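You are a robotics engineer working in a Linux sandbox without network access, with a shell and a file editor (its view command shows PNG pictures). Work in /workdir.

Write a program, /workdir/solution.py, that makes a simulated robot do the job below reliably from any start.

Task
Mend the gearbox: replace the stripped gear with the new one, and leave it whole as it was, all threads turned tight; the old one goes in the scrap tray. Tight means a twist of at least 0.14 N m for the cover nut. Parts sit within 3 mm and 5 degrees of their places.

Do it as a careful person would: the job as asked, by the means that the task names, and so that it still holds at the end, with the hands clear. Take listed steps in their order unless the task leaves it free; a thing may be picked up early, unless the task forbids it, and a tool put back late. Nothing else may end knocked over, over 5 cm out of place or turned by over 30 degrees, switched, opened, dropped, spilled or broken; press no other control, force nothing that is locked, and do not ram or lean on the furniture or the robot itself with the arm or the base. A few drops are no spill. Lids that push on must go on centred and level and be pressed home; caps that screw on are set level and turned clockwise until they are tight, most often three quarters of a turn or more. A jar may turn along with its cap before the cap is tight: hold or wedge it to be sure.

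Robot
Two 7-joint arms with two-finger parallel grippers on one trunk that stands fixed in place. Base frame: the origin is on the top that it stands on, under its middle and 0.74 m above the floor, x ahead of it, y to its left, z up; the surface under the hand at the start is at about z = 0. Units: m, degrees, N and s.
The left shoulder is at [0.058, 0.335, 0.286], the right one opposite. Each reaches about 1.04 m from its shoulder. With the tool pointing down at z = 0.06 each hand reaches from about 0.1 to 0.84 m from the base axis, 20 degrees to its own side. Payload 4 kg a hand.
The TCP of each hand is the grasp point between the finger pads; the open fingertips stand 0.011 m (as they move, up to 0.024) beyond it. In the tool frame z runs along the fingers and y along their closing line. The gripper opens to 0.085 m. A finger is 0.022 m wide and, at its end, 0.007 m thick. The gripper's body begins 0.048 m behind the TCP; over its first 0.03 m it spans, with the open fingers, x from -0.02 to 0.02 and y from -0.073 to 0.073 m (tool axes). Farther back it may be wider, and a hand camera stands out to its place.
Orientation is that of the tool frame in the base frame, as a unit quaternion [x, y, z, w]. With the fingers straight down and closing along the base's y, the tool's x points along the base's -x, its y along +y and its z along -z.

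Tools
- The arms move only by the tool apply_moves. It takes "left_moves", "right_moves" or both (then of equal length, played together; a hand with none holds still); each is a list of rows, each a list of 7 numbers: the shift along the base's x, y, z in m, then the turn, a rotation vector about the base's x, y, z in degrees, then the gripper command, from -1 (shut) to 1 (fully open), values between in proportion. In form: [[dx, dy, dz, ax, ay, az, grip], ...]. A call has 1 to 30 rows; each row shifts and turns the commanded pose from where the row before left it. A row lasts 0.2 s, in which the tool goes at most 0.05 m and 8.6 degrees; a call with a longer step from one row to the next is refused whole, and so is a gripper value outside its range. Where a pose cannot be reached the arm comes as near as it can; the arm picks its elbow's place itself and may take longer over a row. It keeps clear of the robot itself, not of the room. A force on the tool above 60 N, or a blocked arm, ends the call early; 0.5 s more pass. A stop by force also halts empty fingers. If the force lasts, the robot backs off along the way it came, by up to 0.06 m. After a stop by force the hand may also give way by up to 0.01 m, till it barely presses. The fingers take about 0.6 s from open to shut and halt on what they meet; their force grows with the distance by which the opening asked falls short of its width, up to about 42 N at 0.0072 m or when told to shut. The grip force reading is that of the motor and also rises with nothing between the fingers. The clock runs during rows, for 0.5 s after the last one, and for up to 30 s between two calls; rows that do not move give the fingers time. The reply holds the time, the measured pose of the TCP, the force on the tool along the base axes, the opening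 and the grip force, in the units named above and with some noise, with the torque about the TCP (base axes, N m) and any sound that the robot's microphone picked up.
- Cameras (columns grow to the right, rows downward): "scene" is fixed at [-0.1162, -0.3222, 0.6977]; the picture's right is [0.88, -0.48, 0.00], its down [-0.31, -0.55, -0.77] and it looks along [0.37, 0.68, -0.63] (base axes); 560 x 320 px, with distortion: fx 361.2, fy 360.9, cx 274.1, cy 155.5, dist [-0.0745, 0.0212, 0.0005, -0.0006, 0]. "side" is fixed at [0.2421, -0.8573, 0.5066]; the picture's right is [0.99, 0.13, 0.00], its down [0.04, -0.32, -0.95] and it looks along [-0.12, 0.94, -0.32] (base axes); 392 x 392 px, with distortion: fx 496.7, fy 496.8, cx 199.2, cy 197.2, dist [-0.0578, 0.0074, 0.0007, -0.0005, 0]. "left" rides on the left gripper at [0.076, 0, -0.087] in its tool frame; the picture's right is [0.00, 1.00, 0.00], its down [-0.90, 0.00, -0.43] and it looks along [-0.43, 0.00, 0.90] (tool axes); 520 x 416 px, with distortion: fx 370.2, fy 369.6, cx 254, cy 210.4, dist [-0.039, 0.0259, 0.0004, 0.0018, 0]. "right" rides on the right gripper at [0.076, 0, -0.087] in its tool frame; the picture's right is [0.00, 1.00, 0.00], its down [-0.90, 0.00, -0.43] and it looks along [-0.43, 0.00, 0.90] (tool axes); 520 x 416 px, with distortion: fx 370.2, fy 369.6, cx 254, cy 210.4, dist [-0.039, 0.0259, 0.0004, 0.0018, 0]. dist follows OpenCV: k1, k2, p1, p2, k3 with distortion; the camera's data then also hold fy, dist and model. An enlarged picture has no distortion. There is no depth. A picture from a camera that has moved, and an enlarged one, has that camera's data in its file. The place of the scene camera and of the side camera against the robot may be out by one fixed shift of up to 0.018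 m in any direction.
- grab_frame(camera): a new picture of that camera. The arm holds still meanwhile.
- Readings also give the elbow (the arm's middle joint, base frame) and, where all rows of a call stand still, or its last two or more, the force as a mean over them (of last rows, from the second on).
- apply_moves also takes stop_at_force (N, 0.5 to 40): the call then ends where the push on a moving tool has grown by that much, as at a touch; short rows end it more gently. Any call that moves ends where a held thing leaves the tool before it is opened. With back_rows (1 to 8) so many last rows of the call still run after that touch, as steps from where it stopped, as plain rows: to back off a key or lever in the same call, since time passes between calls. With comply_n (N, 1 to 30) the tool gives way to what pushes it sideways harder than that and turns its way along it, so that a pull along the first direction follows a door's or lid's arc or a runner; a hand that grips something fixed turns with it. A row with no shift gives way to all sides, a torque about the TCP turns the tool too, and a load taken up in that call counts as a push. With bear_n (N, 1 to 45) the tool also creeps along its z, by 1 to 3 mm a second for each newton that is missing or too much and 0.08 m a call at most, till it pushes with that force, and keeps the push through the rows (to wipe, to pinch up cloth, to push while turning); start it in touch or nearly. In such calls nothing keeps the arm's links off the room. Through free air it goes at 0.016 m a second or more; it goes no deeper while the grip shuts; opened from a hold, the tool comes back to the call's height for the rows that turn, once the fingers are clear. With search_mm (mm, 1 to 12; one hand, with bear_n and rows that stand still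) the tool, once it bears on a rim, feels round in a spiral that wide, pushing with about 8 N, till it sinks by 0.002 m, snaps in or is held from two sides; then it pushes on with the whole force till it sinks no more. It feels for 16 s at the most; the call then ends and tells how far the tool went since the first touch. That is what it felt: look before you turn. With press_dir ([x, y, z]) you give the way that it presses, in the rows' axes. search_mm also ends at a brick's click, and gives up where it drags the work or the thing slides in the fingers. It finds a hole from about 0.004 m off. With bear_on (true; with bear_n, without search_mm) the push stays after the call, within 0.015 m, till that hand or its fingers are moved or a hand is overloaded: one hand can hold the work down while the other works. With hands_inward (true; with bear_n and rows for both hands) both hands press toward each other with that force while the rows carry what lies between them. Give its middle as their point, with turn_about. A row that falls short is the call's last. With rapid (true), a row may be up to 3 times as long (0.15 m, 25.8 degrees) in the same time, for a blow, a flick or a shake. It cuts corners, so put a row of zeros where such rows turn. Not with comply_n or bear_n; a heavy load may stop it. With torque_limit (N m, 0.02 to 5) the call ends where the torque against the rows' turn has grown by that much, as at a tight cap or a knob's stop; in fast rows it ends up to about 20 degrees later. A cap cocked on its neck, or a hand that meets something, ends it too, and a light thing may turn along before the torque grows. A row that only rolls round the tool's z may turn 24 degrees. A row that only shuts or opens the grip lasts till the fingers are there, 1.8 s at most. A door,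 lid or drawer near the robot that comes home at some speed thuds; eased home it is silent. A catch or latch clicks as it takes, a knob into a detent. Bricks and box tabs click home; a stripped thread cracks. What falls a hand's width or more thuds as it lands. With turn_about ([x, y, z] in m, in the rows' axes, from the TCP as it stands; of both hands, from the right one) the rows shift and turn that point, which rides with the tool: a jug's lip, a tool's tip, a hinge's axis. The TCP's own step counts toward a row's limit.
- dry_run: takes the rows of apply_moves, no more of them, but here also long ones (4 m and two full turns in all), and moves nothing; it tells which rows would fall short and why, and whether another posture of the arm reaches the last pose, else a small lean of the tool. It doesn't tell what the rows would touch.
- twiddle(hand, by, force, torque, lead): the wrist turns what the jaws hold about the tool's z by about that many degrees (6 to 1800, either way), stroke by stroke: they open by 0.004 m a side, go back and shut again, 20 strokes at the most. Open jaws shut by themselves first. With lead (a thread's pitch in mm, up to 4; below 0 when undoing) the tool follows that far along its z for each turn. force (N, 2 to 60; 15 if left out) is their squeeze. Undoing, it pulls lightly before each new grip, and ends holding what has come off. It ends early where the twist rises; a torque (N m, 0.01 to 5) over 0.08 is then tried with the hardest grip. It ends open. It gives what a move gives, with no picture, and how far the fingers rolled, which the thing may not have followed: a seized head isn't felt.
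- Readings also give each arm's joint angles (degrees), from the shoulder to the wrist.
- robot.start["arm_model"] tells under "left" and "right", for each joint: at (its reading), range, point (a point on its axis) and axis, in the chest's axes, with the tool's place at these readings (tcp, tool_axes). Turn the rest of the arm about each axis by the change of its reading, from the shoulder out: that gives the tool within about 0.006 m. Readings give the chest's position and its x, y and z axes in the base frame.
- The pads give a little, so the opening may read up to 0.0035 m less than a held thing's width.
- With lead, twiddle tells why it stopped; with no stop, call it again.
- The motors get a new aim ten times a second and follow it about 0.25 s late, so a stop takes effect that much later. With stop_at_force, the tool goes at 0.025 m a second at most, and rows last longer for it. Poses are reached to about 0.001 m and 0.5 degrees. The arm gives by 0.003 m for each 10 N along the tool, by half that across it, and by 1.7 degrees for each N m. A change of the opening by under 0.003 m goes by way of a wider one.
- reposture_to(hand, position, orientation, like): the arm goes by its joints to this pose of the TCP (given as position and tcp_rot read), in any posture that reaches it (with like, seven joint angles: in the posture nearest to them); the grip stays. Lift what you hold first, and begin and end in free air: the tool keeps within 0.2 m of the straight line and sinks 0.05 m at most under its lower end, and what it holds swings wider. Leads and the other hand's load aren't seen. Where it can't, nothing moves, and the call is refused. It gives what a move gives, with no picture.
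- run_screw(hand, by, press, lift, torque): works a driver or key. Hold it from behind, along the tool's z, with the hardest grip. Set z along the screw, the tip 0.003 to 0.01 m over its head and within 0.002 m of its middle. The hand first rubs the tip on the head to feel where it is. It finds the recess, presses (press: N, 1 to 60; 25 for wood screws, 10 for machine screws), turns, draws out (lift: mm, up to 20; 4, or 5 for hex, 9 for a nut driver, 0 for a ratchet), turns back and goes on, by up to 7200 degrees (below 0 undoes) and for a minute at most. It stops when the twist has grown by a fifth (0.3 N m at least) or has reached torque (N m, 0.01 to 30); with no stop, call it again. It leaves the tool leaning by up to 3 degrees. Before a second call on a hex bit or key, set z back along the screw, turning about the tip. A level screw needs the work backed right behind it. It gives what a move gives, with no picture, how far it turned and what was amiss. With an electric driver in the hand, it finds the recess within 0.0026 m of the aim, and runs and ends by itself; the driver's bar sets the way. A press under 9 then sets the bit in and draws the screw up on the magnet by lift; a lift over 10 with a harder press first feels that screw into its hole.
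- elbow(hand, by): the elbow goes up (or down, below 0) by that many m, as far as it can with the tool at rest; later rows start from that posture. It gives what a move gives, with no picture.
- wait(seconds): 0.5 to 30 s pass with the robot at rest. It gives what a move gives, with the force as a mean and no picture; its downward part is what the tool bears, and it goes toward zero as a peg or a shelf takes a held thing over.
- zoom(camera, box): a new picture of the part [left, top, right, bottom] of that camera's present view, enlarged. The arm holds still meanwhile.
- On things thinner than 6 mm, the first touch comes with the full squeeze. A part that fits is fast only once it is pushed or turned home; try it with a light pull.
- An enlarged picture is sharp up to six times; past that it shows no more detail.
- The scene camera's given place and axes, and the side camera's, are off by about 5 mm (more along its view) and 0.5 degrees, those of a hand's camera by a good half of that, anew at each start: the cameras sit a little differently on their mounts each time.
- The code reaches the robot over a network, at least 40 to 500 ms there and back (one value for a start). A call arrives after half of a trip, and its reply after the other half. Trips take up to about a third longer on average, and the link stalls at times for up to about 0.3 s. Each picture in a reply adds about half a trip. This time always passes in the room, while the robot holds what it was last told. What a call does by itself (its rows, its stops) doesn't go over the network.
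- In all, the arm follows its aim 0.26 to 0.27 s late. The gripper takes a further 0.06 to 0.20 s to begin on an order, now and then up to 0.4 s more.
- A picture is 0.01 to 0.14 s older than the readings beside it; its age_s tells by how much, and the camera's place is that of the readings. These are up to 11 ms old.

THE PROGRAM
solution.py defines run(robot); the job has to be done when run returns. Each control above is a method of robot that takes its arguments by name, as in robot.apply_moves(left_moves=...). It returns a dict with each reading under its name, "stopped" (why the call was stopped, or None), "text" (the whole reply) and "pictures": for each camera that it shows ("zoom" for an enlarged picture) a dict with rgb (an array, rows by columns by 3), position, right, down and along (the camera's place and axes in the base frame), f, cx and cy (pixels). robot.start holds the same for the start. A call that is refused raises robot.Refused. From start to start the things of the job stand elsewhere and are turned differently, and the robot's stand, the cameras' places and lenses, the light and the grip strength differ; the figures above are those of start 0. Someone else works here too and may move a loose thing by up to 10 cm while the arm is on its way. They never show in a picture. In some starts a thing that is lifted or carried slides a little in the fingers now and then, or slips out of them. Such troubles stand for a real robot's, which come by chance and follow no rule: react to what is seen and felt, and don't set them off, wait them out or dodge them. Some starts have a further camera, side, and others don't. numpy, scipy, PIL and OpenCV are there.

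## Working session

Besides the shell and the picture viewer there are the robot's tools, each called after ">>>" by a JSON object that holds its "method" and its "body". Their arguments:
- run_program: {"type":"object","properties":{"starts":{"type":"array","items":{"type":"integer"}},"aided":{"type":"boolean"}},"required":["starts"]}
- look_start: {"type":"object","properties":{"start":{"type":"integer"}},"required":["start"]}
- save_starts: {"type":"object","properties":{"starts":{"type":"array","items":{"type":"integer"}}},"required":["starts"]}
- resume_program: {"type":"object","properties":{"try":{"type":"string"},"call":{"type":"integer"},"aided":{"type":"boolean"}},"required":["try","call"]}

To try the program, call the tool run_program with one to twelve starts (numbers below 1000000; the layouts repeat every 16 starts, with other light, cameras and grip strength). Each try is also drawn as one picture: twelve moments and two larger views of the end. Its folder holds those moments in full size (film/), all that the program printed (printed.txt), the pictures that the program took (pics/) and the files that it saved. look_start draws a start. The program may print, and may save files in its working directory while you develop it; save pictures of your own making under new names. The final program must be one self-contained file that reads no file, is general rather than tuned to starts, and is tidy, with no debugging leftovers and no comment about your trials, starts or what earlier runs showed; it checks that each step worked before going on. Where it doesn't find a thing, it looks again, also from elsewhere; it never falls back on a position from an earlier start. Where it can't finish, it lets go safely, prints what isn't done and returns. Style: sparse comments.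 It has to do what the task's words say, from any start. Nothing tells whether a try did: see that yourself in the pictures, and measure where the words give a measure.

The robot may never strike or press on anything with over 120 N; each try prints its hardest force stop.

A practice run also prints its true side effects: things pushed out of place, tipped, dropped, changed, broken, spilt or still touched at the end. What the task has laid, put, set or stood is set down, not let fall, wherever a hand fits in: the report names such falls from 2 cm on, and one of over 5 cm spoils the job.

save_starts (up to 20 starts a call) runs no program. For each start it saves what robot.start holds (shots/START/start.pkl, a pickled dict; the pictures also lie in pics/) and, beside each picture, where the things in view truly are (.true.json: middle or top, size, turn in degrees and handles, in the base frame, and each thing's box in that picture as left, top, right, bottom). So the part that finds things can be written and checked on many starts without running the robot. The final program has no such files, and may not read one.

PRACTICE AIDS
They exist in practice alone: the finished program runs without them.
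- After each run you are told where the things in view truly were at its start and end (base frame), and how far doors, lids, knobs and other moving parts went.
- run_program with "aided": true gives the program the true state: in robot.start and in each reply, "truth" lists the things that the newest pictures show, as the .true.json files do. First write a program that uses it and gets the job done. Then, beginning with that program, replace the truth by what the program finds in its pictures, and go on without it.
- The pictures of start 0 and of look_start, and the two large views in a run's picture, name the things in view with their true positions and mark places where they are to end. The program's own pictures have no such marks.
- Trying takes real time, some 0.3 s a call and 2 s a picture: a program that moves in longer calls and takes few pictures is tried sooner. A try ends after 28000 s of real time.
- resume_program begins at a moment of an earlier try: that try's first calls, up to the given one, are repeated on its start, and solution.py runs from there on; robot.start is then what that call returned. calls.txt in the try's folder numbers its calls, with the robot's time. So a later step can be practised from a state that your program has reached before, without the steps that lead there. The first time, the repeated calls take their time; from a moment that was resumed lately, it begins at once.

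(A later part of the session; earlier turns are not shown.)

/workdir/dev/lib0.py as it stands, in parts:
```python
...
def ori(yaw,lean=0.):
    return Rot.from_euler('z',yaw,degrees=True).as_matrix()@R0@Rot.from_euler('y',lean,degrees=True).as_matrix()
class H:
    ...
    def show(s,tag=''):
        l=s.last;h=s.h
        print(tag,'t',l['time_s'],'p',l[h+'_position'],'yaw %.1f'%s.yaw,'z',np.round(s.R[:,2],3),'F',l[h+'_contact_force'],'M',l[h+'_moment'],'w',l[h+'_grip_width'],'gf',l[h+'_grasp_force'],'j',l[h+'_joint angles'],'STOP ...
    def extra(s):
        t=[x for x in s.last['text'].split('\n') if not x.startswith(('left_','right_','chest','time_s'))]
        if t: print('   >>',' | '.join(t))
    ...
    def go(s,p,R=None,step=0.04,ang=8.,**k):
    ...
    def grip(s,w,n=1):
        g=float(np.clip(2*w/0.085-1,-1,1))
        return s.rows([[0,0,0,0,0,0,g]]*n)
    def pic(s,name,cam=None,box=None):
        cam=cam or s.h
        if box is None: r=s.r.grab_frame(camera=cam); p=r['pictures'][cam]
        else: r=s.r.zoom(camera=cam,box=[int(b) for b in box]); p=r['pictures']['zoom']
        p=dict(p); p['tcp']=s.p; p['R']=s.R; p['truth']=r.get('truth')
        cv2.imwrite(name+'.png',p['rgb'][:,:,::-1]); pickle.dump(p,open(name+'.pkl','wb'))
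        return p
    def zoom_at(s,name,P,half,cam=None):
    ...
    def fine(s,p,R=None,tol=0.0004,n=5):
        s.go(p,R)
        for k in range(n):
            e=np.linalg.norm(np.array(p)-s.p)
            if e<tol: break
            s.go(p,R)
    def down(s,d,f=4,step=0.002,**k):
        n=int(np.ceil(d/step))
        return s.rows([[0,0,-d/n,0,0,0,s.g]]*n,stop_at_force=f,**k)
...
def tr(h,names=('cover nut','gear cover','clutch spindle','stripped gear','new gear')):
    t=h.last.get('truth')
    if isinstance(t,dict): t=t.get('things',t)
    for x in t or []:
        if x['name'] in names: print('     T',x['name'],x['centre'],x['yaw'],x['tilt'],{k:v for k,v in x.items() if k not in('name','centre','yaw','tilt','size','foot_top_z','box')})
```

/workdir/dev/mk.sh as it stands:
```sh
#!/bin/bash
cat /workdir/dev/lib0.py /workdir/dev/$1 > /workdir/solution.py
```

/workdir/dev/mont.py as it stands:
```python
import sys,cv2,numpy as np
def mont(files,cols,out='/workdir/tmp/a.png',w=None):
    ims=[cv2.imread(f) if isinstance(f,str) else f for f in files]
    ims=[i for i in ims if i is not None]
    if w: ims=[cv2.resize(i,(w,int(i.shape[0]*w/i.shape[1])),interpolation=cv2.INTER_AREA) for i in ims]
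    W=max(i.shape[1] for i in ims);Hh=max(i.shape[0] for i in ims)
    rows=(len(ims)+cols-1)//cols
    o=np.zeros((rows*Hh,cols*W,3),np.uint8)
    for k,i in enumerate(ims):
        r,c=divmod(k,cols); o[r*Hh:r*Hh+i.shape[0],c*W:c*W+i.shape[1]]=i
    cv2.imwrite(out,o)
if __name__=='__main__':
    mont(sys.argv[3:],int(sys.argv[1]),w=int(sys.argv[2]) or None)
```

View /workdir/tmp/a.png

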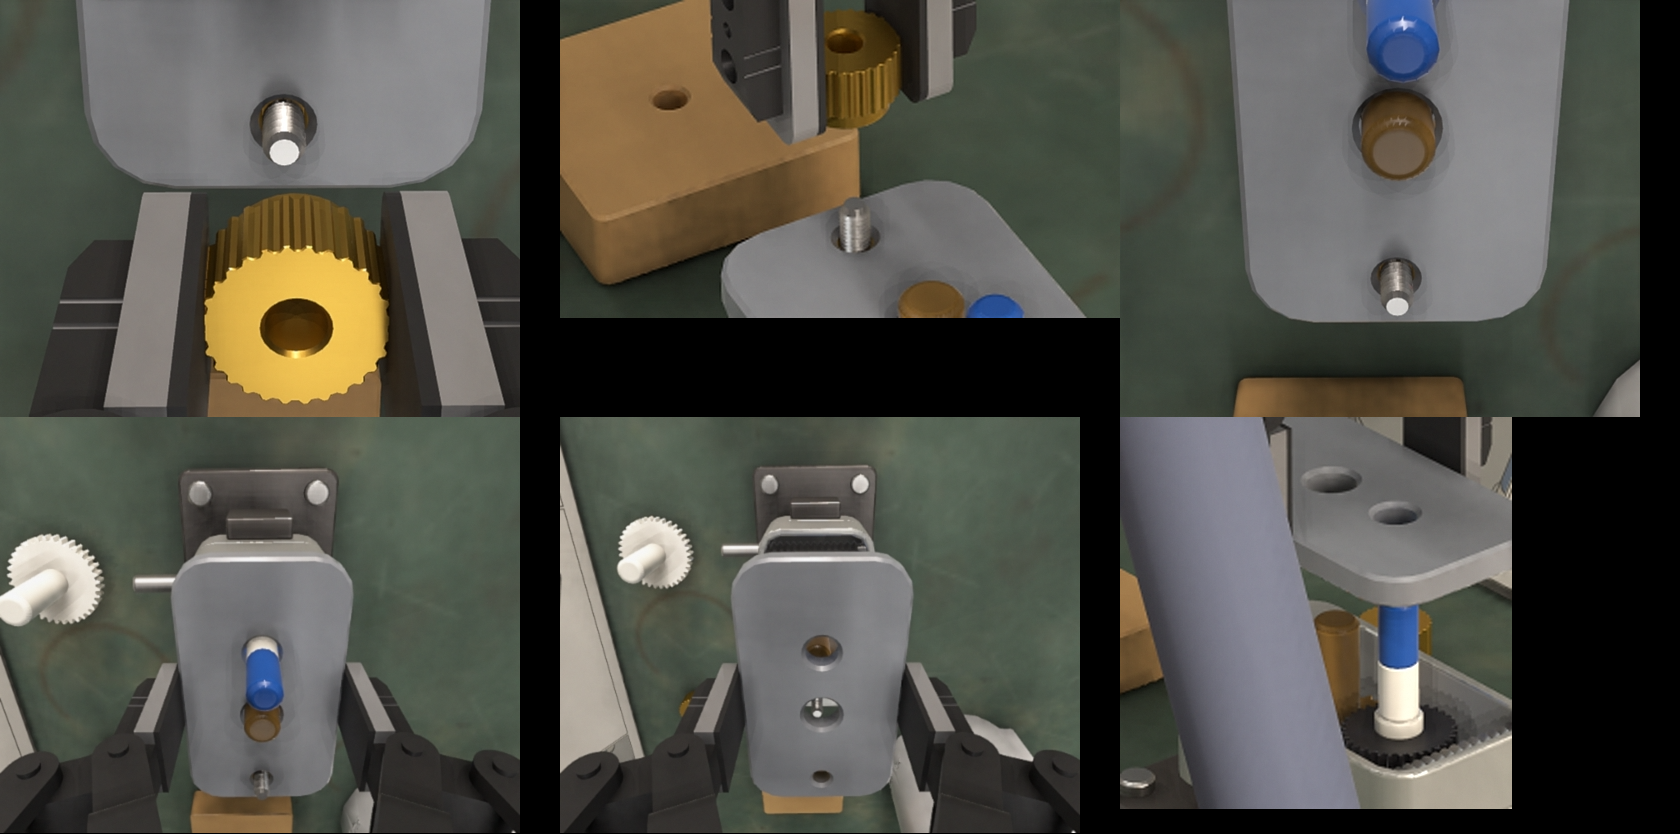

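>>> {"method": "resume_program", "body": {"try": "009_start13", "call": 123, "aided": true}}

```text
start 13: the program ran to its end; ended at 591 s after 27 calls; force stops 0; side effects: sg spindle is still touched; picture: runs/010_start13/film.png
truly, at the start (base frame, m): new gear middle [0.245, 0.164, 0.024], turned -144.0 degrees; clutch spindle middle [0.16, 0.173, 0.057], turned -90.0 degrees; gear cover middle [0.16, 0.19, 0.058], turned -90.0 degrees; cover nut middle [0.16, 0.228, 0.069], turned -90.0 degrees; stripped gear middle [0.16, 0.197, 0.046], turned -90.0 degrees; scrap tray top [0.169, 0.017, 0.004], turned -91.0 degrees; gearbox leaflet middle [0.384, 0.19, 0.133], turned -90.0 degrees; scrap tray middle [0.169, 0.017, 0.013], turned -91.0 degrees; former cheek middle [0.213, -0.192, 0.02], turned -88.0 degrees; gear block middle [0.17, 0.335, 0.009], turned -90.0 degrees; coil former leaflet middle [0.384, -0.36, 0.133], turned -90.0 degrees; former cheek middle [0.125, -0.192, 0.02], turned -90.0 degrees; cheek rest middle [0.125, -0.192, 0.009], turned -90.0 degrees
truly, at the end (base frame, m): new gear middle [0.245, 0.164, 0.024], turned -144.0 degrees; clutch spindle middle [0.159, 0.173, 0.104], turned -90.0 degrees; gear cover middle [0.257, 0.041, 0.004], turned -90.0 degrees; cover nut middle [0.24, 0.27, 0.007], turned 14.0 degrees; stripped gear middle [0.16, 0.197, 0.046], turned -90.0 degrees; scrap tray top [0.169, 0.017, 0.004], turned -91.0 degrees; scrap tray middle [0.169, 0.017, 0.013], turned -91.0 degrees; gear block middle [0.17, 0.335, 0.009], turned -90.0 degrees; gearbox leaflet middle [0.387, 0.191, 0.133], turned -89.0 degrees; former cheek middle [0.125, -0.192, 0.02], turned -90.0 degrees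; former cheek middle [0.213, -0.192, 0.02], turned -88.0 degrees; cheek rest middle [0.125, -0.192, 0.009], turned -90.0 degrees; former cheek middle [0.037, -0.192, 0.02], turned -92.0 degrees; narrow wedge middle [0.011, 0.966, 0.026], turned -90.0 degrees; narrow wedge middle [0.047, 0.966, 0.026], turned -90.0 degrees
cover down t 570.2 p [0.2585, 0.0411, 0.0367] yaw 89.7 z [ 0.006 -0.    -1.   ] F [-0.7, 0.3, -0.5] M [0.0, -0.02, 0.0] w 0.054 gf 23.2 j [29.5, 51.1, -51.1, 109.9, 55.3, 47.8, 158.2] STOP stopped in row 3 (right hand): the force on the tool changed by as much as was asked; the commanded pose now lies on the row's line, as far along as the tool got
     T gear cover [0.258, 0.041, 0.021] -90.0 1 {}
 t 583.0 p [0.1602, 0.1729, 0.0936] yaw 90.2 z [ 0.003  0.    -1.   ] F [-0.1, -0.1, -0.1] M [0.04, 0.03, -0.01] w 0.0302 gf 0.0 j [49.6, 53.3, -54.1, 88.5, 46.9, 63.0, 155.2] 
 t 585.1 p [0.1603, 0.1729, 0.0939] yaw 90.2 z [ 0.003  0.    -1.   ] F [0.0, 0.6, 0.7] M [-0.01, -0.01, -0.01] w 0.0104 gf 28.8 j [49.6, 53.2, -54.1, 88.5, 46.9, 63.0, 155.2] 
lift t 587.0 p [0.1594, 0.173, 0.1067] yaw 90.2 z [ 0.001  0.001 -1.   ] F [-0.4, 0.0, 0.2] M [0.02, -0.03, -0.03] w 0.0104 gf 28.9 j [49.3, 52.2, -54.9, 87.9, 45.9, 64.4, 155.8] 
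     T new gear [0.245, 0.164, 0.024] -144.0 0 {}
     T clutch spindle [0.159, 0.173, 0.07] -90.0 0 {}
     T gear cover [0.257, 0.041, 0.004] -90.0 0 {}
     T cover nut [0.24, 0.27, 0.007] 14.0 0 {}
     T stripped gear [0.16, 0.197, 0.046] -90.0 0 {}
lift t 589.2 p [0.1593, 0.1735, 0.1414] yaw 90.1 z [ 0.001  0.001 -1.   ] F [-0.1, 0.5, -0.7] M [0.02, 0.01, 0.0] w 0.0104 gf 28.8 j [48.8, 49.7, -56.8, 85.6, 43.5, 68.5, 157.6] 
     T new gear [0.245, 0.164, 0.024] -144.0 0 {}
     T clutch spindle [0.159, 0.173, 0.104] -90.0 0 {}
     T gear cover [0.257, 0.041, 0.004] -90.0 0 {}
     T cover nut [0.24, 0.27, 0.007] 14.0 0 {}
     T stripped gear [0.16, 0.197, 0.046] -90.0 0 {}
```

```bash
cd /workdir/runs/010_start13; tail -1 calls.txt; python3 ../../dev/mont.py 3 0 d0.png d1.png d4.png d5.png d6.png d8.png
```

```text
150 590.9 s zoom
```

View /workdir/tmp/a.png

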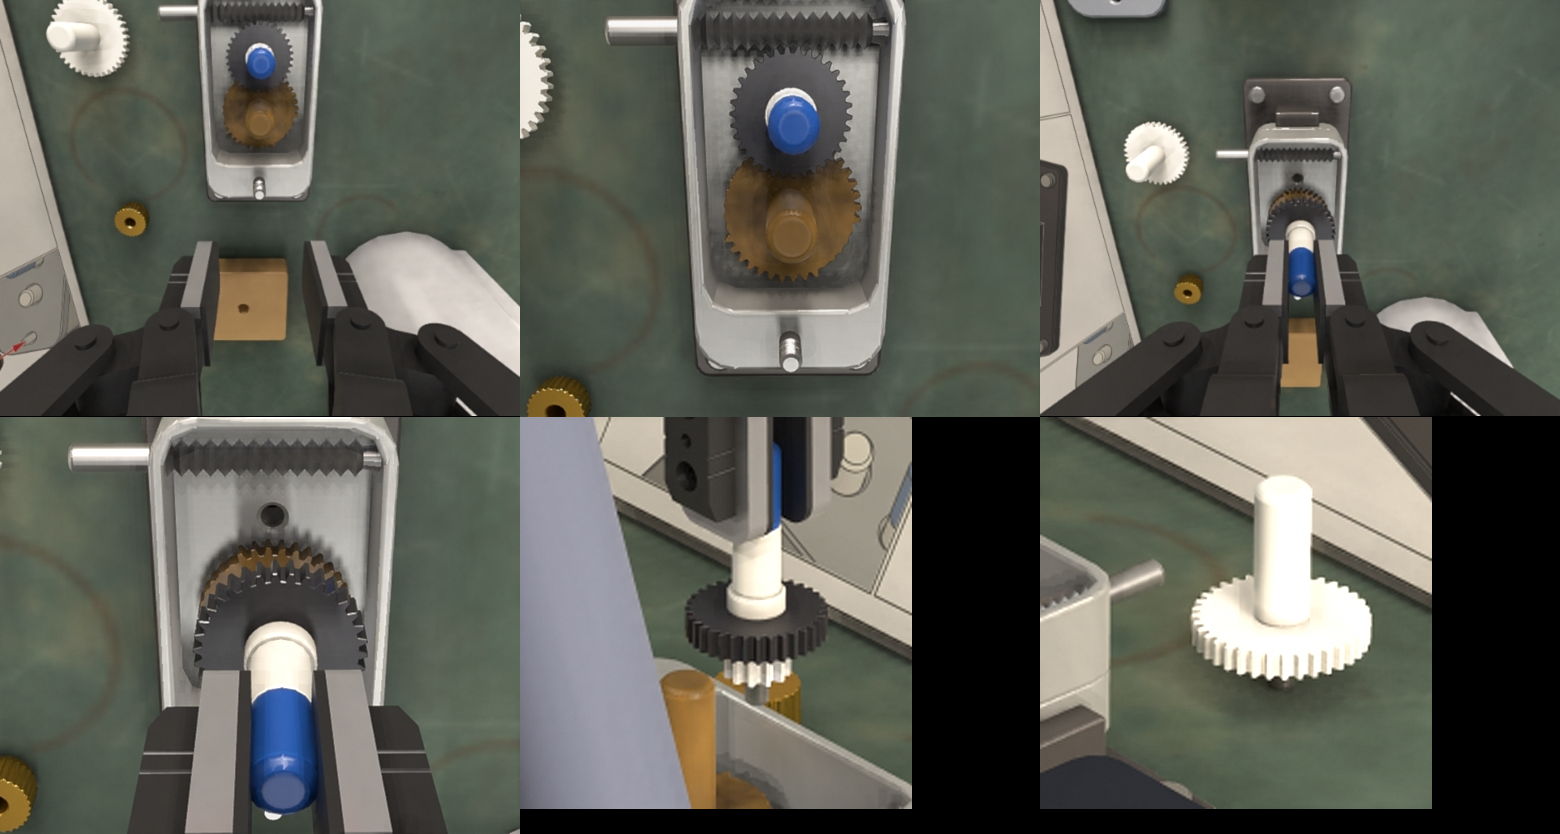

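```bash
cd /workdir; cat >> dev/lib0.py <<'E'
def fk(model,q,chest=np.array([0,0,0.2858])):
    R=np.eye(3); t=np.zeros(3)
    for a0,p,ax,a in zip(model['at'],model['point'],model['axis'],q):
        ax=np.array(ax)/np.linalg.norm(ax); Q=Rot.from_rotvec(ax*np.radians(a-a0)).as_matrix(); p=np.array(p)
        t=t+R@(p-Q@p); R=R@Q
    return R@np.array(model['tcp'])+t+chest, R@np.array(model['tool_axes']).T
def left_to(robot,model,q):
    p,R=fk(model,q)
    return robot.reposture_to(hand='left',position=p.tolist(),orientation=Rot.from_matrix(R).as_quat().tolist(),like=list(q))
E
cat > dev/e7.py <<'E'
import time
def run(robot):
    h=H(robot); l=H(robot,'left'); m=robot.start['arm_model']['left']
    for j1 in (-50,-90):
        l.last=left_to(robot,m,[j1,15,0,80,0,85,-90]); l.show(); l.extra()
    h.last=l.last
    h.go([0.25,0.05,0.31],ori(0)); 
    h.go([0.19,0.14,0.18],ori(0)); h.grip(0.03)
    h.go([0.19,0.14,0.18],ori(-90)); h.go([0.19,0.14,0.18],ori(-170)); h.show()
    def sweep(p,lean=0):
        out=''; t0=time.time()
        for y in range(-285,-59,15):
            R=ori(y,lean); dy=y-h.yaw
            rows=[[0,0,0,0,0,dy,h.g]]
            rows.append([p[0]-h.p[0],p[1]-h.p[1],0]+list(Rot.from_matrix(R@ori(y).T).as_rotvec(degrees=True))+[h.g])
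            rows.append([0,0,p[2]-h.p[2],0,0,0,h.g])
            t=robot.dry_run(right_moves=[[float(v) for v in r] for r in rows])['text']
            c='.' if t.startswith('every') else ('o' if 'other arm' in t else 'b' if 'body' in t else 'j' if 'joint' in t else '?')
            if c!='.' and 'no clear posture' not in t: c=c.upper()
            out+=c
        print(p,lean,out,round(time.time()-t0,1))
    print('yaw -285..-60 step 15')
    for p in [[0.066,0.245,0.05],[0.064,0.218,0.05]]:
        for le in (0,-15,15): sweep(p,le)
    for j1 in (-130,-165):
        l.last=left_to(robot,m,[j1,15,0,80,0,85,-90]); l.show(); l.extra()
    for p in [[0.16,0.228,0.088],[0.16,0.278,0.088],[0.16,0.24,0.073]]: sweep(p)
    for p in [[0.17,0.335,0.075],[0.17,0.385,0.075],[0.262,0.419,0.05]]:
        for le in (0,-15,15,-25): sweep(p,le)
    h.pic('a6','scene');h.pic('a7','side')
E
dev/mk.sh e7.py
```

```text
(no output)
```

>>> {"method": "run_program", "body": {"starts": [13]}}

```text
start 13: the program ran to its end; ended at 89 s after 347 calls; force stops 0; side effects: none; picture: runs/011_start13/film.png
truly, at the start (base frame, m): new gear middle [0.245, 0.164, 0.024], turned -144.0 degrees; clutch spindle middle [0.16, 0.173, 0.057], turned -90.0 degrees; gear cover middle [0.16, 0.19, 0.058], turned -90.0 degrees; cover nut middle [0.16, 0.228, 0.069], turned -90.0 degrees; stripped gear middle [0.16, 0.197, 0.046], turned -90.0 degrees; scrap tray top [0.169, 0.017, 0.004], turned -91.0 degrees; gearbox leaflet middle [0.384, 0.19, 0.133], turned -90.0 degrees; scrap tray middle [0.169, 0.017, 0.013], turned -91.0 degrees; former cheek middle [0.213, -0.192, 0.02], turned -88.0 degrees; gear block middle [0.17, 0.335, 0.009], turned -90.0 degrees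; coil former leaflet middle [0.384, -0.36, 0.133], turned -90.0 degrees; former cheek middle [0.125, -0.192, 0.02], turned -90.0 degrees; cheek rest middle [0.125, -0.192, 0.009], turned -90.0 degrees
truly, at the end (base frame, m): new gear middle [0.245, 0.164, 0.024], turned -144.0 degrees; clutch spindle middle [0.16, 0.173, 0.057], turned -90.0 degrees; gear cover middle [0.16, 0.19, 0.058], turned -90.0 degrees; cover nut middle [0.16, 0.228, 0.069], turned -90.0 degrees; stripped gear middle [0.16, 0.197, 0.046], turned -90.0 degrees; scrap tray top [0.169, 0.017, 0.004], turned -91.0 degrees; scrap tray middle [0.169, 0.017, 0.013], turned -91.0 degrees; gearbox leaflet middle [0.384, 0.19, 0.133], turned -90.0 degrees; gear block middle [0.17, 0.335, 0.009], turned -90.0 degrees; former cheek middle [0.213, -0.192, 0.02], turned -88.0 degrees; former cheek middle [0.125, -0.192, 0.02], turned -90.0 degrees; cheek rest middle [0.125, -0.192, 0.009], turned -90.0 degrees; former cheek middle [0.037, -0.192, 0.02], turned -92.0 degrees
 t 4.0 p [0.3322, 0.6531, 0.3558] yaw -40.0 z [ 0.002 -0.001 -1.   ] F [-1.1, 0.3, -0.5] M [0.0, 0.0, 0.03] w 0.0853 gf 0.1 j [-48.4, 15.0, 2.3, 80.0, -0.7, 85.1, -89.3] 
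 t 6.6 p [0.0609, 0.7519, 0.3551] yaw -0.1 z [ 0.002 -0.    -1.   ] F [0.5, -0.2, 0.2] M [0.03, 0.02, -0.01] w 0.0853 gf 0.1 j [-87.6, 14.8, 3.5, 80.2, -1.0, 84.9, -88.8] 
 t 17.5 p [0.1902, 0.1397, 0.1796] yaw -170.5 z [-0.004  0.004 -1.   ] F [0.2, 0.1, 0.6] M [0.0, 0.02, 0.03] w 0.0304 gf 0.0 j [95.7, 33.3, 34.1, 90.3, -20.6, 62.7, -46.9] 
yaw -285..-60 step 15
[0.066, 0.245, 0.05] 0 oobbbboooooooooo 11.4
[0.066, 0.245, 0.05] -15 O.Bo.boooooooooo 10.1
[0.066, 0.245, 0.05] 15 oooboobbbooooooo 11.0
[0.064, 0.218, 0.05] 0 .....Boooooooooo 10.8
[0.064, 0.218, 0.05] -15 .......ooooooooo 9.4
[0.064, 0.218, 0.05] 15 booooooo...Ooooo 10.1
 t 39.0 p [-0.2108, 0.6538, 0.3554] yaw 39.6 z [ 0.003 -0.001 -1.   ] F [0.4, 0.4, -0.3] M [0.02, -0.02, 0.02] w 0.0853 gf 0.0 j [-126.8, 15.0, 4.6, 80.1, -1.3, 85.1, -88.4] 
 t 41.4 p [-0.3476, 0.4401, 0.3553] yaw 75.0 z [ 0.     0.003 -1.   ] F [-0.5, 0.2, 0.6] M [0.01, -0.03, 0.01] w 0.0853 gf 0.1 j [-161.1, 14.9, 5.7, 80.1, -1.7, 85.1, -88.4] 
[0.16, 0.228, 0.088] 0 ...............o 6.0
[0.16, 0.278, 0.088] 0 ob.......boooooo 9.0
[0.16, 0.24, 0.073] 0 ..............Oo 5.3
[0.17, 0.335, 0.075] 0 oooo.oobob.ooooo 9.8
[0.17, 0.335, 0.075] -15 ooo......???oooo 8.2
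[0.17, 0.335, 0.075] 15 ooo?oooooooooooO 10.9
[0.17, 0.335, 0.075] -25 oo......jj?jjjoo 8.3
[0.17, 0.385, 0.075] 0 oOoojJJJJJJOOOoo 10.1
[0.17, 0.385, 0.075] -15 ooob..Jjjjjjoooo 9.4
[0.17, 0.385, 0.075] 15 ooo?oooooooooooo 10.6
[0.17, 0.385, 0.075] -25 ooo...Jjj?jjjjoo 10.6
[0.262, 0.419, 0.05] 0 jjjjjjjjjjjjjjjj 12.8
[0.262, 0.419, 0.05] -15 ...Jjjjjjjjjjjjj 9.5
[0.262, 0.419, 0.05] 15 jj?jjjjjjJ.....J 10.5
[0.262, 0.419, 0.05] -25 .....jjjj?j????j 8.9
```

```bash
cd /workdir; cat > dev/e8.py <<'E'
def run(robot):
    h=H(robot); h.g=2*0.003/0.085-1
    for dx,dy,yw in ((0,0,90),(0,0,84),(0.001,0,78),(0.002,0,90),(0,-0.003,90)):
        h.fine([0.1603+dx,0.1729+dy,0.112],ori(yw)); h.down(0.022,4,0.001); h.show('in %s %s %s'%(dx,dy,yw)); tr(h,['clutch spindle','stripped gear'])
        h.go([h.p[0],h.p[1],0.112])
    h.go([0.16,0.173,0.145],ori(90)); h.go([0.24,0.27,0.145],ori(90))
    h.fine([0.2402,0.2698,0.09],ori(90)); h.down(0.025,3,0.001); h.show('in nut'); tr(h,['clutch spindle','cover nut'])
    h.grip(0.03); h.go([0.24,0.27,0.13]); tr(h,['clutch spindle','cover nut']); h.zoom_at('s0',[0.24,0.27,0.03],0.04,'scene')
    h.go([0.16,0.197,0.13],ori(90)); h.zoom_at('g0',[0.16,0.19,0.04],0.04)
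    h.fine([0.16,0.197,0.081],ori(90)); h.grip(0.003); h.show('grip gear'); h.pic('g1')
    h.rows([[0,0,0.003,0,0,0,h.g]]*7); h.show('lift'); tr(h,['stripped gear'])
    for dx,dy in ((0,0),(0.001,0),(0.002,0),(0,0.003)):
        h.fine([0.16+dx,0.197+dy,0.099],ori(90)); h.down(0.022,4,0.001); h.show('in %s %s'%(dx,dy)); tr(h,['stripped gear'])
        h.go([h.p[0],h.p[1],0.099])
    h.go([0.16,0.197,0.135]); h.zoom_at('g2',[0.16,0.197,0.1],0.035); h.zoom_at('g3',[0.16,0.197,0.1],0.035,'scene')
    h.go([0.17,0.02,0.135]); h.go([0.17,0.02,0.075]); h.down(0.02,3,0.001); h.show('tray'); tr(h,['stripped gear'])
    h.grip(0.03); h.go([0.17,0.02,0.13]);  tr(h,['stripped gear']); h.zoom_at('g4',[0.17,0.02,0.02],0.04)
    h.go([0.16,0.25,0.13],ori(90)); h.zoom_at('g5',[0.16,0.19,0.04],0.045)
E
dev/mk.sh e8.py
```

```text
(no output)
```

>>> {"method": "resume_program", "body": {"try": "010_start13", "call": 150, "aided": true}}

```text
start 13: the program ran to its end; ended at 704 s after 88 calls; force stops 0; side effects: none; picture: runs/012_start13/film.png
truly, at the start (base frame, m): new gear middle [0.245, 0.164, 0.024], turned -144.0 degrees; clutch spindle middle [0.16, 0.173, 0.057], turned -90.0 degrees; gear cover middle [0.16, 0.19, 0.058], turned -90.0 degrees; cover nut middle [0.16, 0.228, 0.069], turned -90.0 degrees; stripped gear middle [0.16, 0.197, 0.046], turned -90.0 degrees; scrap tray top [0.169, 0.017, 0.004], turned -91.0 degrees; gearbox leaflet middle [0.384, 0.19, 0.133], turned -90.0 degrees; scrap tray middle [0.169, 0.017, 0.013], turned -91.0 degrees; former cheek middle [0.213, -0.192, 0.02], turned -88.0 degrees; gear block middle [0.17, 0.335, 0.009], turned -90.0 degrees; coil former leaflet middle [0.384, -0.36, 0.133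], turned -90.0 degrees; former cheek middle [0.125, -0.192, 0.02], turned -90.0 degrees; cheek rest middle [0.125, -0.192, 0.009], turned -90.0 degrees
truly, at the end (base frame, m): new gear middle [0.245, 0.164, 0.024], turned -144.0 degrees; clutch spindle middle [0.24, 0.271, 0.037], turned -90.0 degrees; gear cover middle [0.257, 0.041, 0.004], turned -90.0 degrees; cover nut middle [0.24, 0.27, 0.007], turned 14.0 degrees; stripped gear middle [0.169, 0.02, 0.028], turned -90.0 degrees; scrap tray top [0.169, 0.017, 0.004], turned -91.0 degrees; gear block middle [0.17, 0.335, 0.009], turned -90.0 degrees; gearbox leaflet middle [0.387, 0.191, 0.133], turned -89.0 degrees; scrap tray middle [0.169, 0.017, 0.013], turned -91.0 degrees; narrow wedge middle [0.011, 0.966, 0.026], turned -90.0 degrees; narrow wedge middle [0.047, 0.966, 0.026], turned -90.0 degrees
007] 14.0 0 {}
grip gear t 659.2 p [0.16, 0.1982, 0.0816] yaw 89.7 z [-0.003 -0.006 -1.   ] F [0.7, 0.4, 0.3] M [0.01, 0.02, -0.02] w 0.0119 gf 29.5 j [52.5, 56.0, -52.0, 83.1, 46.4, 64.1, 156.7] 
lift t 661.6 p [0.1609, 0.198, 0.1032] yaw 89.7 z [-0.003 -0.003 -1.   ] F [0.5, -0.4, 0.3] M [-0.01, -0.04, -0.01] w 0.0119 gf 29.1 j [52.1, 54.4, -53.1, 82.0, 45.0, 66.4, 157.8] 
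     T stripped gear [0.161, 0.197, 0.068] -90.0 0 {}
in 0 0 t 666.5 p [0.1596, 0.197, 0.0914] yaw 90.2 z [-0.001  0.001 -1.   ] F [-0.5, 1.0, 0.1] M [-0.02, 0.0, 0.04] w 0.0119 gf 28.9 j [52.2, 55.0, -52.6, 83.3, 46.0, 64.6, 157.3] STOP stopped in row 12 (right hand): the force on the tool changed by as much as was asked; the commanded pose now lies on the row's line, as far along as the tool got
     T stripped gear [0.16, 0.197, 0.056] -90.0 1 {}
in 0.001 0 t 675.8 p [0.1601, 0.1976, 0.0917] yaw 90.2 z [-0.001  0.001 -1.   ] F [0.2, -0.5, -0.3] M [-0.04, 0.03, 0.01] w 0.0119 gf 29.4 j [52.2, 55.1, -52.6, 83.1, 46.0, 64.7, 157.4] STOP stopped in row 10 (right hand): the force on the tool changed by as much as was asked; the commanded pose now lies on the row's line, as far along as the tool got
     T stripped gear [0.16, 0.197, 0.056] -89.0 1 {}
in 0.002 0 t 681.1 p [0.1627, 0.1971, 0.0936] yaw 89.7 z [-0.006 -0.006 -1.   ] F [0.0, 0.1, 0.8] M [-0.02, -0.04, 0.0] w 0.0119 gf 29.1 j [52.0, 55.1, -52.7, 82.6, 45.5, 65.4, 157.7] STOP stopped in row 9 (right hand): the force on the tool changed by as much as was asked; the commanded pose now lies on the row's line, as far along as the tool got
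     T stripped gear [0.162, 0.196, 0.058] -90.0 1 {}
in 0 0.003 t 690.2 p [0.1604, 0.2002, 0.0934] yaw 89.8 z [ 0.007 -0.001 -1.   ] F [0.5, 0.7, -0.4] M [0.02, 0.01, 0.0] w 0.0119 gf 29.1 j [52.8, 55.0, -52.3, 82.4, 45.9, 65.4, 157.0] STOP stopped in row 9 (right hand): the force on the tool changed by as much as was asked; the commanded pose now lies on the row's line, as far along as the tool got
     T stripped gear [0.161, 0.199, 0.058] -90.0 1 {}
tray t 698.8 p [0.169, 0.0204, 0.0637] yaw 89.8 z [ 0.004  0.001 -1.   ] F [0.2, -1.0, 0.5] M [0.0, 0.01, -0.01] w 0.0119 gf 29.7 j [37.0, 43.3, -52.7, 119.2, 52.1, 44.1, 146.5] STOP stopped in row 13 (right hand): the force on the tool changed by as much as was asked; the commanded pose now lies on the row's line, as far along as the tool got
     T stripped gear [0.169, 0.02, 0.028] -90.0 1 {}
     T stripped gear [0.169, 0.02, 0.028] -90.0 0 {}
```

```bash
cd /workdir/runs/012_start13; tail -1 calls.txt; head -22 printed.txt | sed 's/ j \[[^]]*\]//; s/(right hand).*//' ; python3 ../../dev/mont.py 3 0 g0.png g1.png g2.png g3.png g5.png s0.png
```

```text
238 703.8 s zoom
in 0 0 90 t 601.6 p [0.1597, 0.1726, 0.0938] yaw 89.7 z [-0.001  0.01  -1.   ] F [0.8, 0.5, 0.4] M [0.03, 0.0, 0.0] w 0.01 gf 29.1 STOP stopped in row 22 
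     T clutch spindle [0.16, 0.172, 0.057] -90.0 1 {}
     T stripped gear [0.16, 0.197, 0.046] -90.0 0 {}
in 0 0 84 t 612.2 p [0.1597, 0.1727, 0.0938] yaw 83.8 z [ 0.001 -0.004 -1.   ] F [-0.1, 0.7, 0.7] M [0.0, -0.01, 0.02] w 0.01 gf 29.0 STOP stopped in row 22 
     T clutch spindle [0.16, 0.172, 0.057] -96.0 0 {}
     T stripped gear [0.16, 0.197, 0.046] -90.0 0 {}
in 0.001 0 78 t 619.0 p [0.1603, 0.1723, 0.099] yaw 77.7 z [-0.004 -0.001 -1.   ] F [0.3, -0.3, -0.4] M [0.0, 0.03, -0.01] w 0.01 gf 28.7 STOP stopped in row 17 
     T clutch spindle [0.16, 0.172, 0.062] -102.0 1 {}
     T stripped gear [0.16, 0.197, 0.046] -90.0 0 {}
in 0.002 0 90 t 624.7 p [0.1633, 0.1738, 0.1009] yaw 90.0 z [-0.003 -0.003 -1.   ] F [0.1, -0.2, 0.1] M [-0.01, -0.04, 0.0] w 0.01 gf 28.6 STOP stopped in row 15 
     T clutch spindle [0.163, 0.174, 0.064] -90.0 1 {}
     T stripped gear [0.16, 0.197, 0.046] -90.0 0 {}
in 0 -0.003 90 t 633.9 p [0.1598, 0.1706, 0.1] yaw 90.0 z [-0.001  0.001 -1.   ] F [0.3, -0.1, 0.8] M [0.02, -0.01, 0.02] w 0.01 gf 29.0 STOP stopped in row 15 
     T clutch spindle [0.16, 0.171, 0.063] -90.0 1 {}
     T stripped gear [0.16, 0.197, 0.046] -90.0 0 {}
in nut t 647.6 p [0.2403, 0.2705, 0.0738] yaw 89.7 z [ 0.003 -0.    -1.   ] F [0.0, 0.3, 0.7] M [0.0, 0.01, 0.0] w 0.01 gf 28.5 STOP stopped in row 18 
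     T clutch spindle [0.24, 0.27, 0.037] -90.0 1 {}
     T cover nut [0.24, 0.27, 0.007] 14.0 0 {}
     T clutch spindle [0.24, 0.271, 0.037] -90.0 0 {}
     T cover nut [0.24, 0.27, 0.007] 14.0 0 {}
grip gear t 659.2 p [0.16, 0.1982, 0.0816] yaw 89.7 z [-0.003 -0.006 -1.   ] F [0.7, 0.4, 0.3] M [0.01, 0.02, -0.02] w 0.0119 gf 29.5 
lift t 661.6 p [0.1609, 0.198, 0.1032] yaw 89.7 z [-0.003 -0.003 -1.   ] F [0.5, -0.4, 0.3] M [-0.01, -0.04, -0.01] w 0.0119 gf 29.1 
```

View /workdir/tmp/a.png

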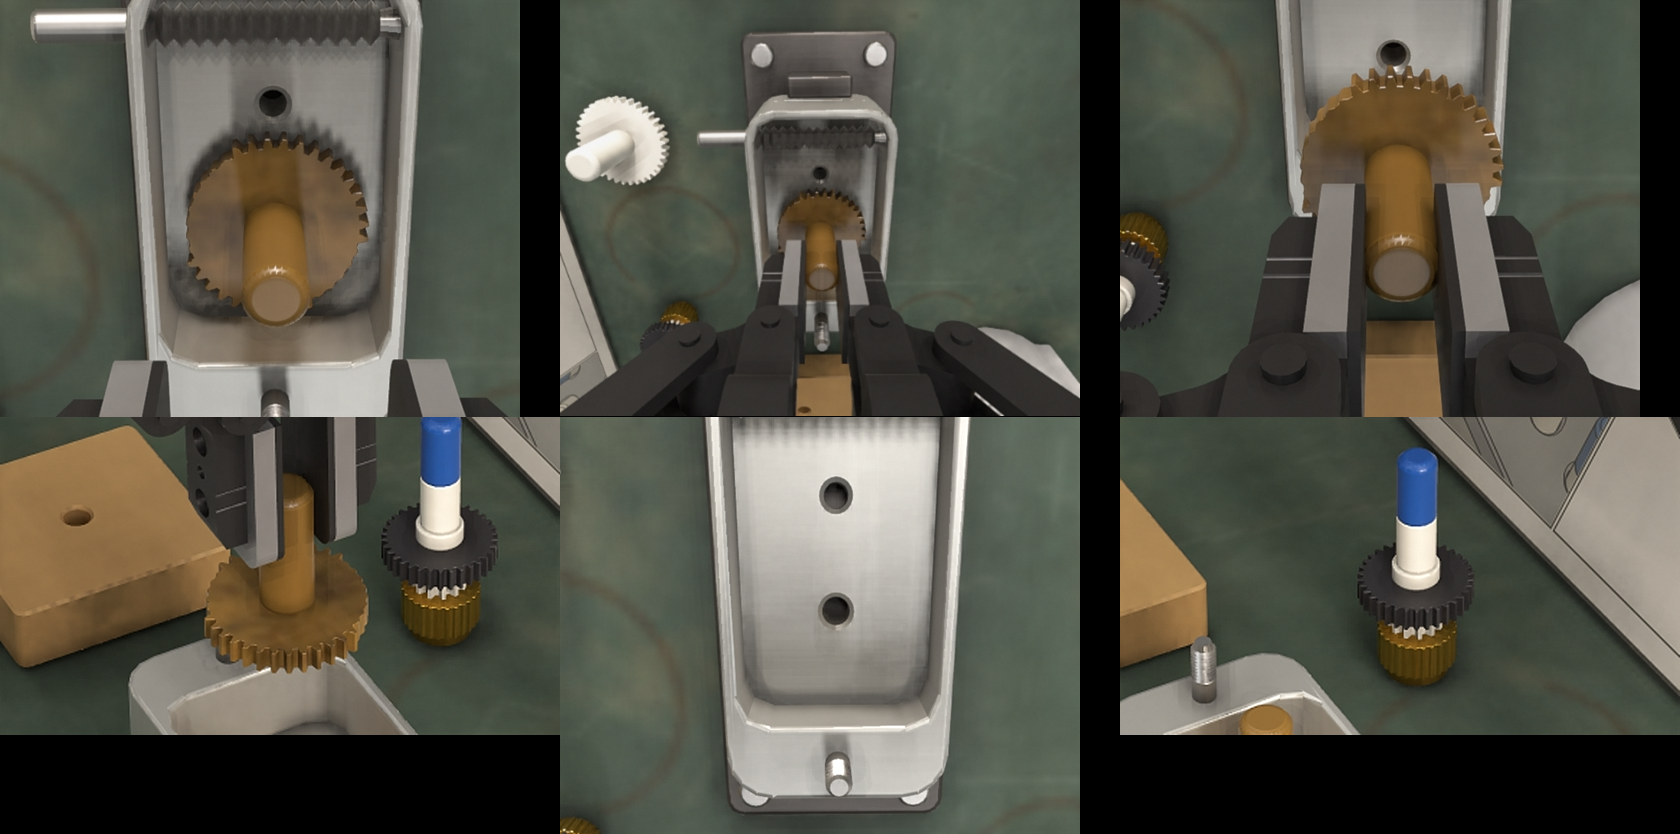

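```bash
cd /workdir; cat >> dev/lib0.py <<'E'
def sh(h,tag,names=()):
    l=h.last;k=h.h
    t=[x for x in l['text'].split('\n') if not x.startswith(('left_','right_','chest','time_s','right joints'))]
    T=l.get('truth') or []
    if isinstance(T,dict): T=T['things']
    print(tag,'t%.0f'%l['time_s'],l[k+'_position'],'y%.1f'%h.yaw,np.round(h.R[:2,2],3),'F',l[k+'_contact_force'],'M',l[k+'_moment'],'w',l[k+'_grip_width'],[(x['centre'],x['yaw'],x['tilt']) for x in T if x['name'] in names],' | '.join(t).replace('the force on the tool changed by as much as was asked; the commanded pose now lies on the row\'s line, as far along as the tool got','F')[:230])
E
cat > dev/e9.py <<'E'
def run(robot):
    h=H(robot); h.g=2*0.03/0.085-1; N=['new gear']
    h.go([0.245,0.164,0.11],ori(90)); h.zoom_at('g0',[0.245,0.164,0.03],0.03)
    h.fine([0.245,0.164,0.059],ori(90)); h.grip(0.003); sh(h,'grip',N)
    h.go([0.245,0.164,0.125]); h.go([0.16,0.197,0.125]); sh(h,'over',N); h.zoom_at('g1',[0.16,0.197,0.09],0.035)
    Z=[0,0,0,0,0,0,h.g]
    for dx,dy,mode in ((0,0,'f8'),(0.0012,0,'bc'),(0,0.0015,'bc'),(0.0012,0,'s'),(0.002,0.002,'s'),(0.0012,0,'c')):
        h.fine([0.16+dx,0.197+dy,0.095],ori(90)); sh(h,'-- %s %s %s'%(dx,dy,mode),N)
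        if mode=='f8': h.down(0.018,8,0.001)
        elif mode=='bc': h.rows([Z]*15,bear_n=6,comply_n=1.5)
        elif mode=='s': h.rows([Z]*3,bear_n=8,search_mm=4)
        elif mode=='c': h.rows([[0,0,-0.001,0,0,0,h.g]]*17,comply_n=1.5,stop_at_force=10)
        sh(h,'   end',N)
        h.go([h.p[0],h.p[1],0.097])
    h.fine([0.16,0.197,0.095],ori(90)); h.rows([Z]*3,bear_n=8,search_mm=4); sh(h,'final',N)
    h.grip(0.03); h.go([0.16,0.197,0.13]); sh(h,'rel',N)
    h.go([0.24,0.271,0.13]); h.fine([0.24,0.2708,0.074],ori(90)); h.grip(0.003); sh(h,'grip',['clutch spindle'])
    h.go([0.24,0.2708,0.145]); h.go([0.16,0.173,0.145]); h.go([0.16,0.173,0.112]); sh(h,'over',['clutch spindle'])
E
dev/mk.sh e9.py
```

```text
(no output)
```

>>> {"method": "resume_program", "body": {"try": "012_start13", "call": 238, "aided": true}}

```text
start 13: the program ran to its end; ended at 834 s after 80 calls; force stops 0; side effects: sg spindle is still touched; picture: runs/013_start13/film.png
truly, at the start (base frame, m): new gear middle [0.245, 0.164, 0.024], turned -144.0 degrees; clutch spindle middle [0.16, 0.173, 0.057], turned -90.0 degrees; gear cover middle [0.16, 0.19, 0.058], turned -90.0 degrees; cover nut middle [0.16, 0.228, 0.069], turned -90.0 degrees; stripped gear middle [0.16, 0.197, 0.046], turned -90.0 degrees; scrap tray top [0.169, 0.017, 0.004], turned -91.0 degrees; gearbox leaflet middle [0.384, 0.19, 0.133], turned -90.0 degrees; scrap tray middle [0.169, 0.017, 0.013], turned -91.0 degrees; former cheek middle [0.213, -0.192, 0.02], turned -88.0 degrees; gear block middle [0.17, 0.335, 0.009], turned -90.0 degrees; coil former leaflet middle [0.384, -0.36, 0.133], turned -90.0 degrees; former cheek middle [0.125, -0.192, 0.02], turned -90.0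 degrees; cheek rest middle [0.125, -0.192, 0.009], turned -90.0 degrees
truly, at the end (base frame, m): new gear middle [0.16, 0.197, 0.046], turned -141.0 degrees; clutch spindle middle [0.16, 0.173, 0.075], turned -91.0 degrees; gear cover middle [0.257, 0.041, 0.004], turned -90.0 degrees; cover nut middle [0.24, 0.269, 0.007], turned 14.0 degrees; stripped gear middle [0.17, 0.018, 0.028], turned -90.0 degrees; scrap tray top [0.169, 0.017, 0.004], turned -91.0 degrees; scrap tray middle [0.169, 0.017, 0.013], turned -91.0 degrees; gear block middle [0.17, 0.335, 0.009], turned -90.0 degrees; gearbox leaflet middle [0.387, 0.191, 0.133], turned -89.0 degrees; former cheek middle [0.125, -0.192, 0.02], turned -90.0 degrees; former cheek middle [0.213, -0.192, 0.02], turned -88.0 degrees; cheek rest middle [0.125, -0.192, 0.009], turned -90.0 degrees; former cheek middle [0.037, -0.192, 0.02], turned -92.0 degrees; narrow wedge middle [0.011, 0.966, 0.026], turned -90.0 degrees; narrow wedge middle [0.047, 0.966, 0.026], turned -90.0 degrees
 y90.2 [ 0. -0.] F [0.9, -1.1, 5.8] M [-0.1, 0.11, 0.02] w 0.0117 [([0.16, 0.197, 0.046], -144.0, 0)] 
-- 0.0012 0 bc t732 [0.1613, 0.1977, 0.0953] y90.2 [-0.007  0.004] F [-0.1, 0.3, -0.2] M [-0.02, -0.02, 0.03] w 0.0117 [([0.161, 0.197, 0.061], -144.0, 0)] 
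   end t736 [0.1604, 0.1973, 0.08] y90.2 [-0.006  0.006] F [-1.1, 0.2, 5.4] M [-0.04, 0.0, 0.0] w 0.0117 [([0.16, 0.197, 0.046], -144.0, 0)] 
-- 0 0.0015 bc t742 [0.1607, 0.199, 0.0954] y89.7 [-0.003  0.   ] F [-0.7, 0.4, -0.1] M [0.01, 0.0, -0.01] w 0.0117 [([0.161, 0.199, 0.062], -144.0, 0)] 
   end t746 [0.1603, 0.1976, 0.081] y89.7 [-0.001 -0.001] F [0.2, 1.1, -0.1] M [0.0, 0.02, 0.01] w 0.0117 [([0.16, 0.197, 0.047], -144.0, 0)] 
-- 0.0012 0 s t752 [0.1608, 0.1961, 0.0951] y90.4 [ 0.001 -0.004] F [-0.2, -0.4, 0.5] M [0.02, -0.04, -0.02] w 0.0117 [([0.161, 0.196, 0.061], -144.0, 0)] 
   end t771 [0.1587, 0.1984, 0.08] y92.2 [0.014 0.003] F [3.8, 1.1, 5.4] M [0.08, -0.13, -0.04] w 0.0118 [([0.159, 0.198, 0.047], -140.0, 3)] the right tool went since the first touch: [-0.0014, 0.0014, 0.0001]
-- 0.002 0.002 s t777 [0.162, 0.2002, 0.0946] y89.8 [-0.    -0.003] F [-0.1, -1.0, 0.8] M [0.02, -0.03, 0.01] w 0.0118 [([0.162, 0.2, 0.062], -143.0, 1)] 
   end t782 [0.1591, 0.1975, 0.0794] y89.9 [ 0.01  -0.001] F [0.3, -0.4, 1.9] M [0.02, -0.02, 0.02] w 0.0118 [([0.159, 0.197, 0.046], -143.0, 1)] the right tool went since the first touch: [-0.0029, -0.0025, -0.0118] | stopped in row 3 (right hand): it sank and bears again, or is held from two sides; the commanded pose is now the measured one
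-- 0.0012 0 c t789 [0.161, 0.1967, 0.0955] y89.8 [0.001 0.004] F [0.0, -0.5, -0.1] M [0.0, 0.03, -0.02] w 0.0118 [([0.161, 0.196, 0.062], -143.0, 0)] 
   end t793 [0.1605, 0.1974, 0.0793] y89.9 [-0.004 -0.004] F [-0.2, -0.3, 1.7] M [0.02, 0.03, -0.03] w 0.0118 [([0.16, 0.197, 0.046], -143.0, 0)] 
final t817 [0.1596, 0.1974, 0.0787] y91.5 [-0.     0.003] F [-0.1, -0.4, 9.3] M [0.05, 0.02, 0.01] w 0.0118 [([0.16, 0.197, 0.046], -141.0, 0)] the right tool went since the first touch: [0.0001, 0.0002, -0.0006]
rel t820 [0.1607, 0.1967, 0.1256] y91.5 [-0.003 -0.   ] F [0.2, 0.1, -0.3] M [-0.01, 0.01, 0.01] w 0.0297 [([0.16, 0.197, 0.046], -141.0, 0)] 
grip t829 [0.24, 0.2711, 0.0739] y90.1 [ 0.003 -0.006] F [-0.4, -0.6, -0.1] M [-0.01, 0.01, 0.0] w 0.0097 [([0.24, 0.27, 0.037], -91.0, 1)] 
over t834 [0.1599, 0.1733, 0.1126] y90.1 [0.003 0.   ] F [0.1, -0.6, 0.4] M [0.01, 0.0, 0.02] w 0.0097 [([0.16, 0.173, 0.075], -91.0, 1)]
```

```bash
cd /workdir/runs/013_start13; tail -1 calls.txt; cat printed.txt
```

```text
318 834.2 s apply_moves
grip t713 [0.2445, 0.164, 0.0581] y90.3 [ 0.    -0.003] F [-0.7, 0.4, -0.8] M [0.02, -0.03, -0.02] w 0.0118 [([0.245, 0.164, 0.024], -144.0, 1)] 
over t715 [0.1611, 0.1959, 0.1243] y90.3 [ 0.    -0.003] F [-0.4, -0.7, -0.4] M [0.02, -0.01, 0.03] w 0.0118 [([0.162, 0.196, 0.09], -144.0, 1)] 
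-- 0 0 f8 t721 [0.1597, 0.1977, 0.0944] y90.2 [0.001 0.001] F [0.1, 0.0, 0.0] M [-0.02, 0.03, 0.02] w 0.0118 [([0.16, 0.197, 0.06], -144.0, 1)] 
   end t726 [0.1601, 0.1975, 0.0801] y90.2 [ 0. -0.] F [0.9, -1.1, 5.8] M [-0.1, 0.11, 0.02] w 0.0117 [([0.16, 0.197, 0.046], -144.0, 0)] 
-- 0.0012 0 bc t732 [0.1613, 0.1977, 0.0953] y90.2 [-0.007  0.004] F [-0.1, 0.3, -0.2] M [-0.02, -0.02, 0.03] w 0.0117 [([0.161, 0.197, 0.061], -144.0, 0)] 
   end t736 [0.1604, 0.1973, 0.08] y90.2 [-0.006  0.006] F [-1.1, 0.2, 5.4] M [-0.04, 0.0, 0.0] w 0.0117 [([0.16, 0.197, 0.046], -144.0, 0)] 
-- 0 0.0015 bc t742 [0.1607, 0.199, 0.0954] y89.7 [-0.003  0.   ] F [-0.7, 0.4, -0.1] M [0.01, 0.0, -0.01] w 0.0117 [([0.161, 0.199, 0.062], -144.0, 0)] 
   end t746 [0.1603, 0.1976, 0.081] y89.7 [-0.001 -0.001] F [0.2, 1.1, -0.1] M [0.0, 0.02, 0.01] w 0.0117 [([0.16, 0.197, 0.047], -144.0, 0)] 
-- 0.0012 0 s t752 [0.1608, 0.1961, 0.0951] y90.4 [ 0.001 -0.004] F [-0.2, -0.4, 0.5] M [0.02, -0.04, -0.02] w 0.0117 [([0.161, 0.196, 0.061], -144.0, 0)] 
   end t771 [0.1587, 0.1984, 0.08] y92.2 [0.014 0.003] F [3.8, 1.1, 5.4] M [0.08, -0.13, -0.04] w 0.0118 [([0.159, 0.198, 0.047], -140.0, 3)] the right tool went since the first touch: [-0.0014, 0.0014, 0.0001]
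-- 0.002 0.002 s t777 [0.162, 0.2002, 0.0946] y89.8 [-0.    -0.003] F [-0.1, -1.0, 0.8] M [0.02, -0.03, 0.01] w 0.0118 [([0.162, 0.2, 0.062], -143.0, 1)] 
   end t782 [0.1591, 0.1975, 0.0794] y89.9 [ 0.01  -0.001] F [0.3, -0.4, 1.9] M [0.02, -0.02, 0.02] w 0.0118 [([0.159, 0.197, 0.046], -143.0, 1)] the right tool went since the first touch: [-0.0029, -0.0025, -0.0118] | stopped in row 3 (right hand): it sank and bears again, or is held from two sides; the commanded pose is now the measured one
-- 0.0012 0 c t789 [0.161, 0.1967, 0.0955] y89.8 [0.001 0.004] F [0.0, -0.5, -0.1] M [0.0, 0.03, -0.02] w 0.0118 [([0.161, 0.196, 0.062], -143.0, 0)] 
   end t793 [0.1605, 0.1974, 0.0793] y89.9 [-0.004 -0.004] F [-0.2, -0.3, 1.7] M [0.02, 0.03, -0.03] w 0.0118 [([0.16, 0.197, 0.046], -143.0, 0)] 
final t817 [0.1596, 0.1974, 0.0787] y91.5 [-0.     0.003] F [-0.1, -0.4, 9.3] M [0.05, 0.02, 0.01] w 0.0118 [([0.16, 0.197, 0.046], -141.0, 0)] the right tool went since the first touch: [0.0001, 0.0002, -0.0006]
rel t820 [0.1607, 0.1967, 0.1256] y91.5 [-0.003 -0.   ] F [0.2, 0.1, -0.3] M [-0.01, 0.01, 0.01] w 0.0297 [([0.16, 0.197, 0.046], -141.0, 0)] 
grip t829 [0.24, 0.2711, 0.0739] y90.1 [ 0.003 -0.006] F [-0.4, -0.6, -0.1] M [-0.01, 0.01, 0.0] w 0.0097 [([0.24, 0.27, 0.037], -91.0, 1)] 
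over t834 [0.1599, 0.1733, 0.1126] y90.1 [0.003 0.   ] F [0.1, -0.6, 0.4] M [0.01, 0.0, 0.02] w 0.0097 [([0.16, 0.173, 0.075], -91.0, 1)] 
```

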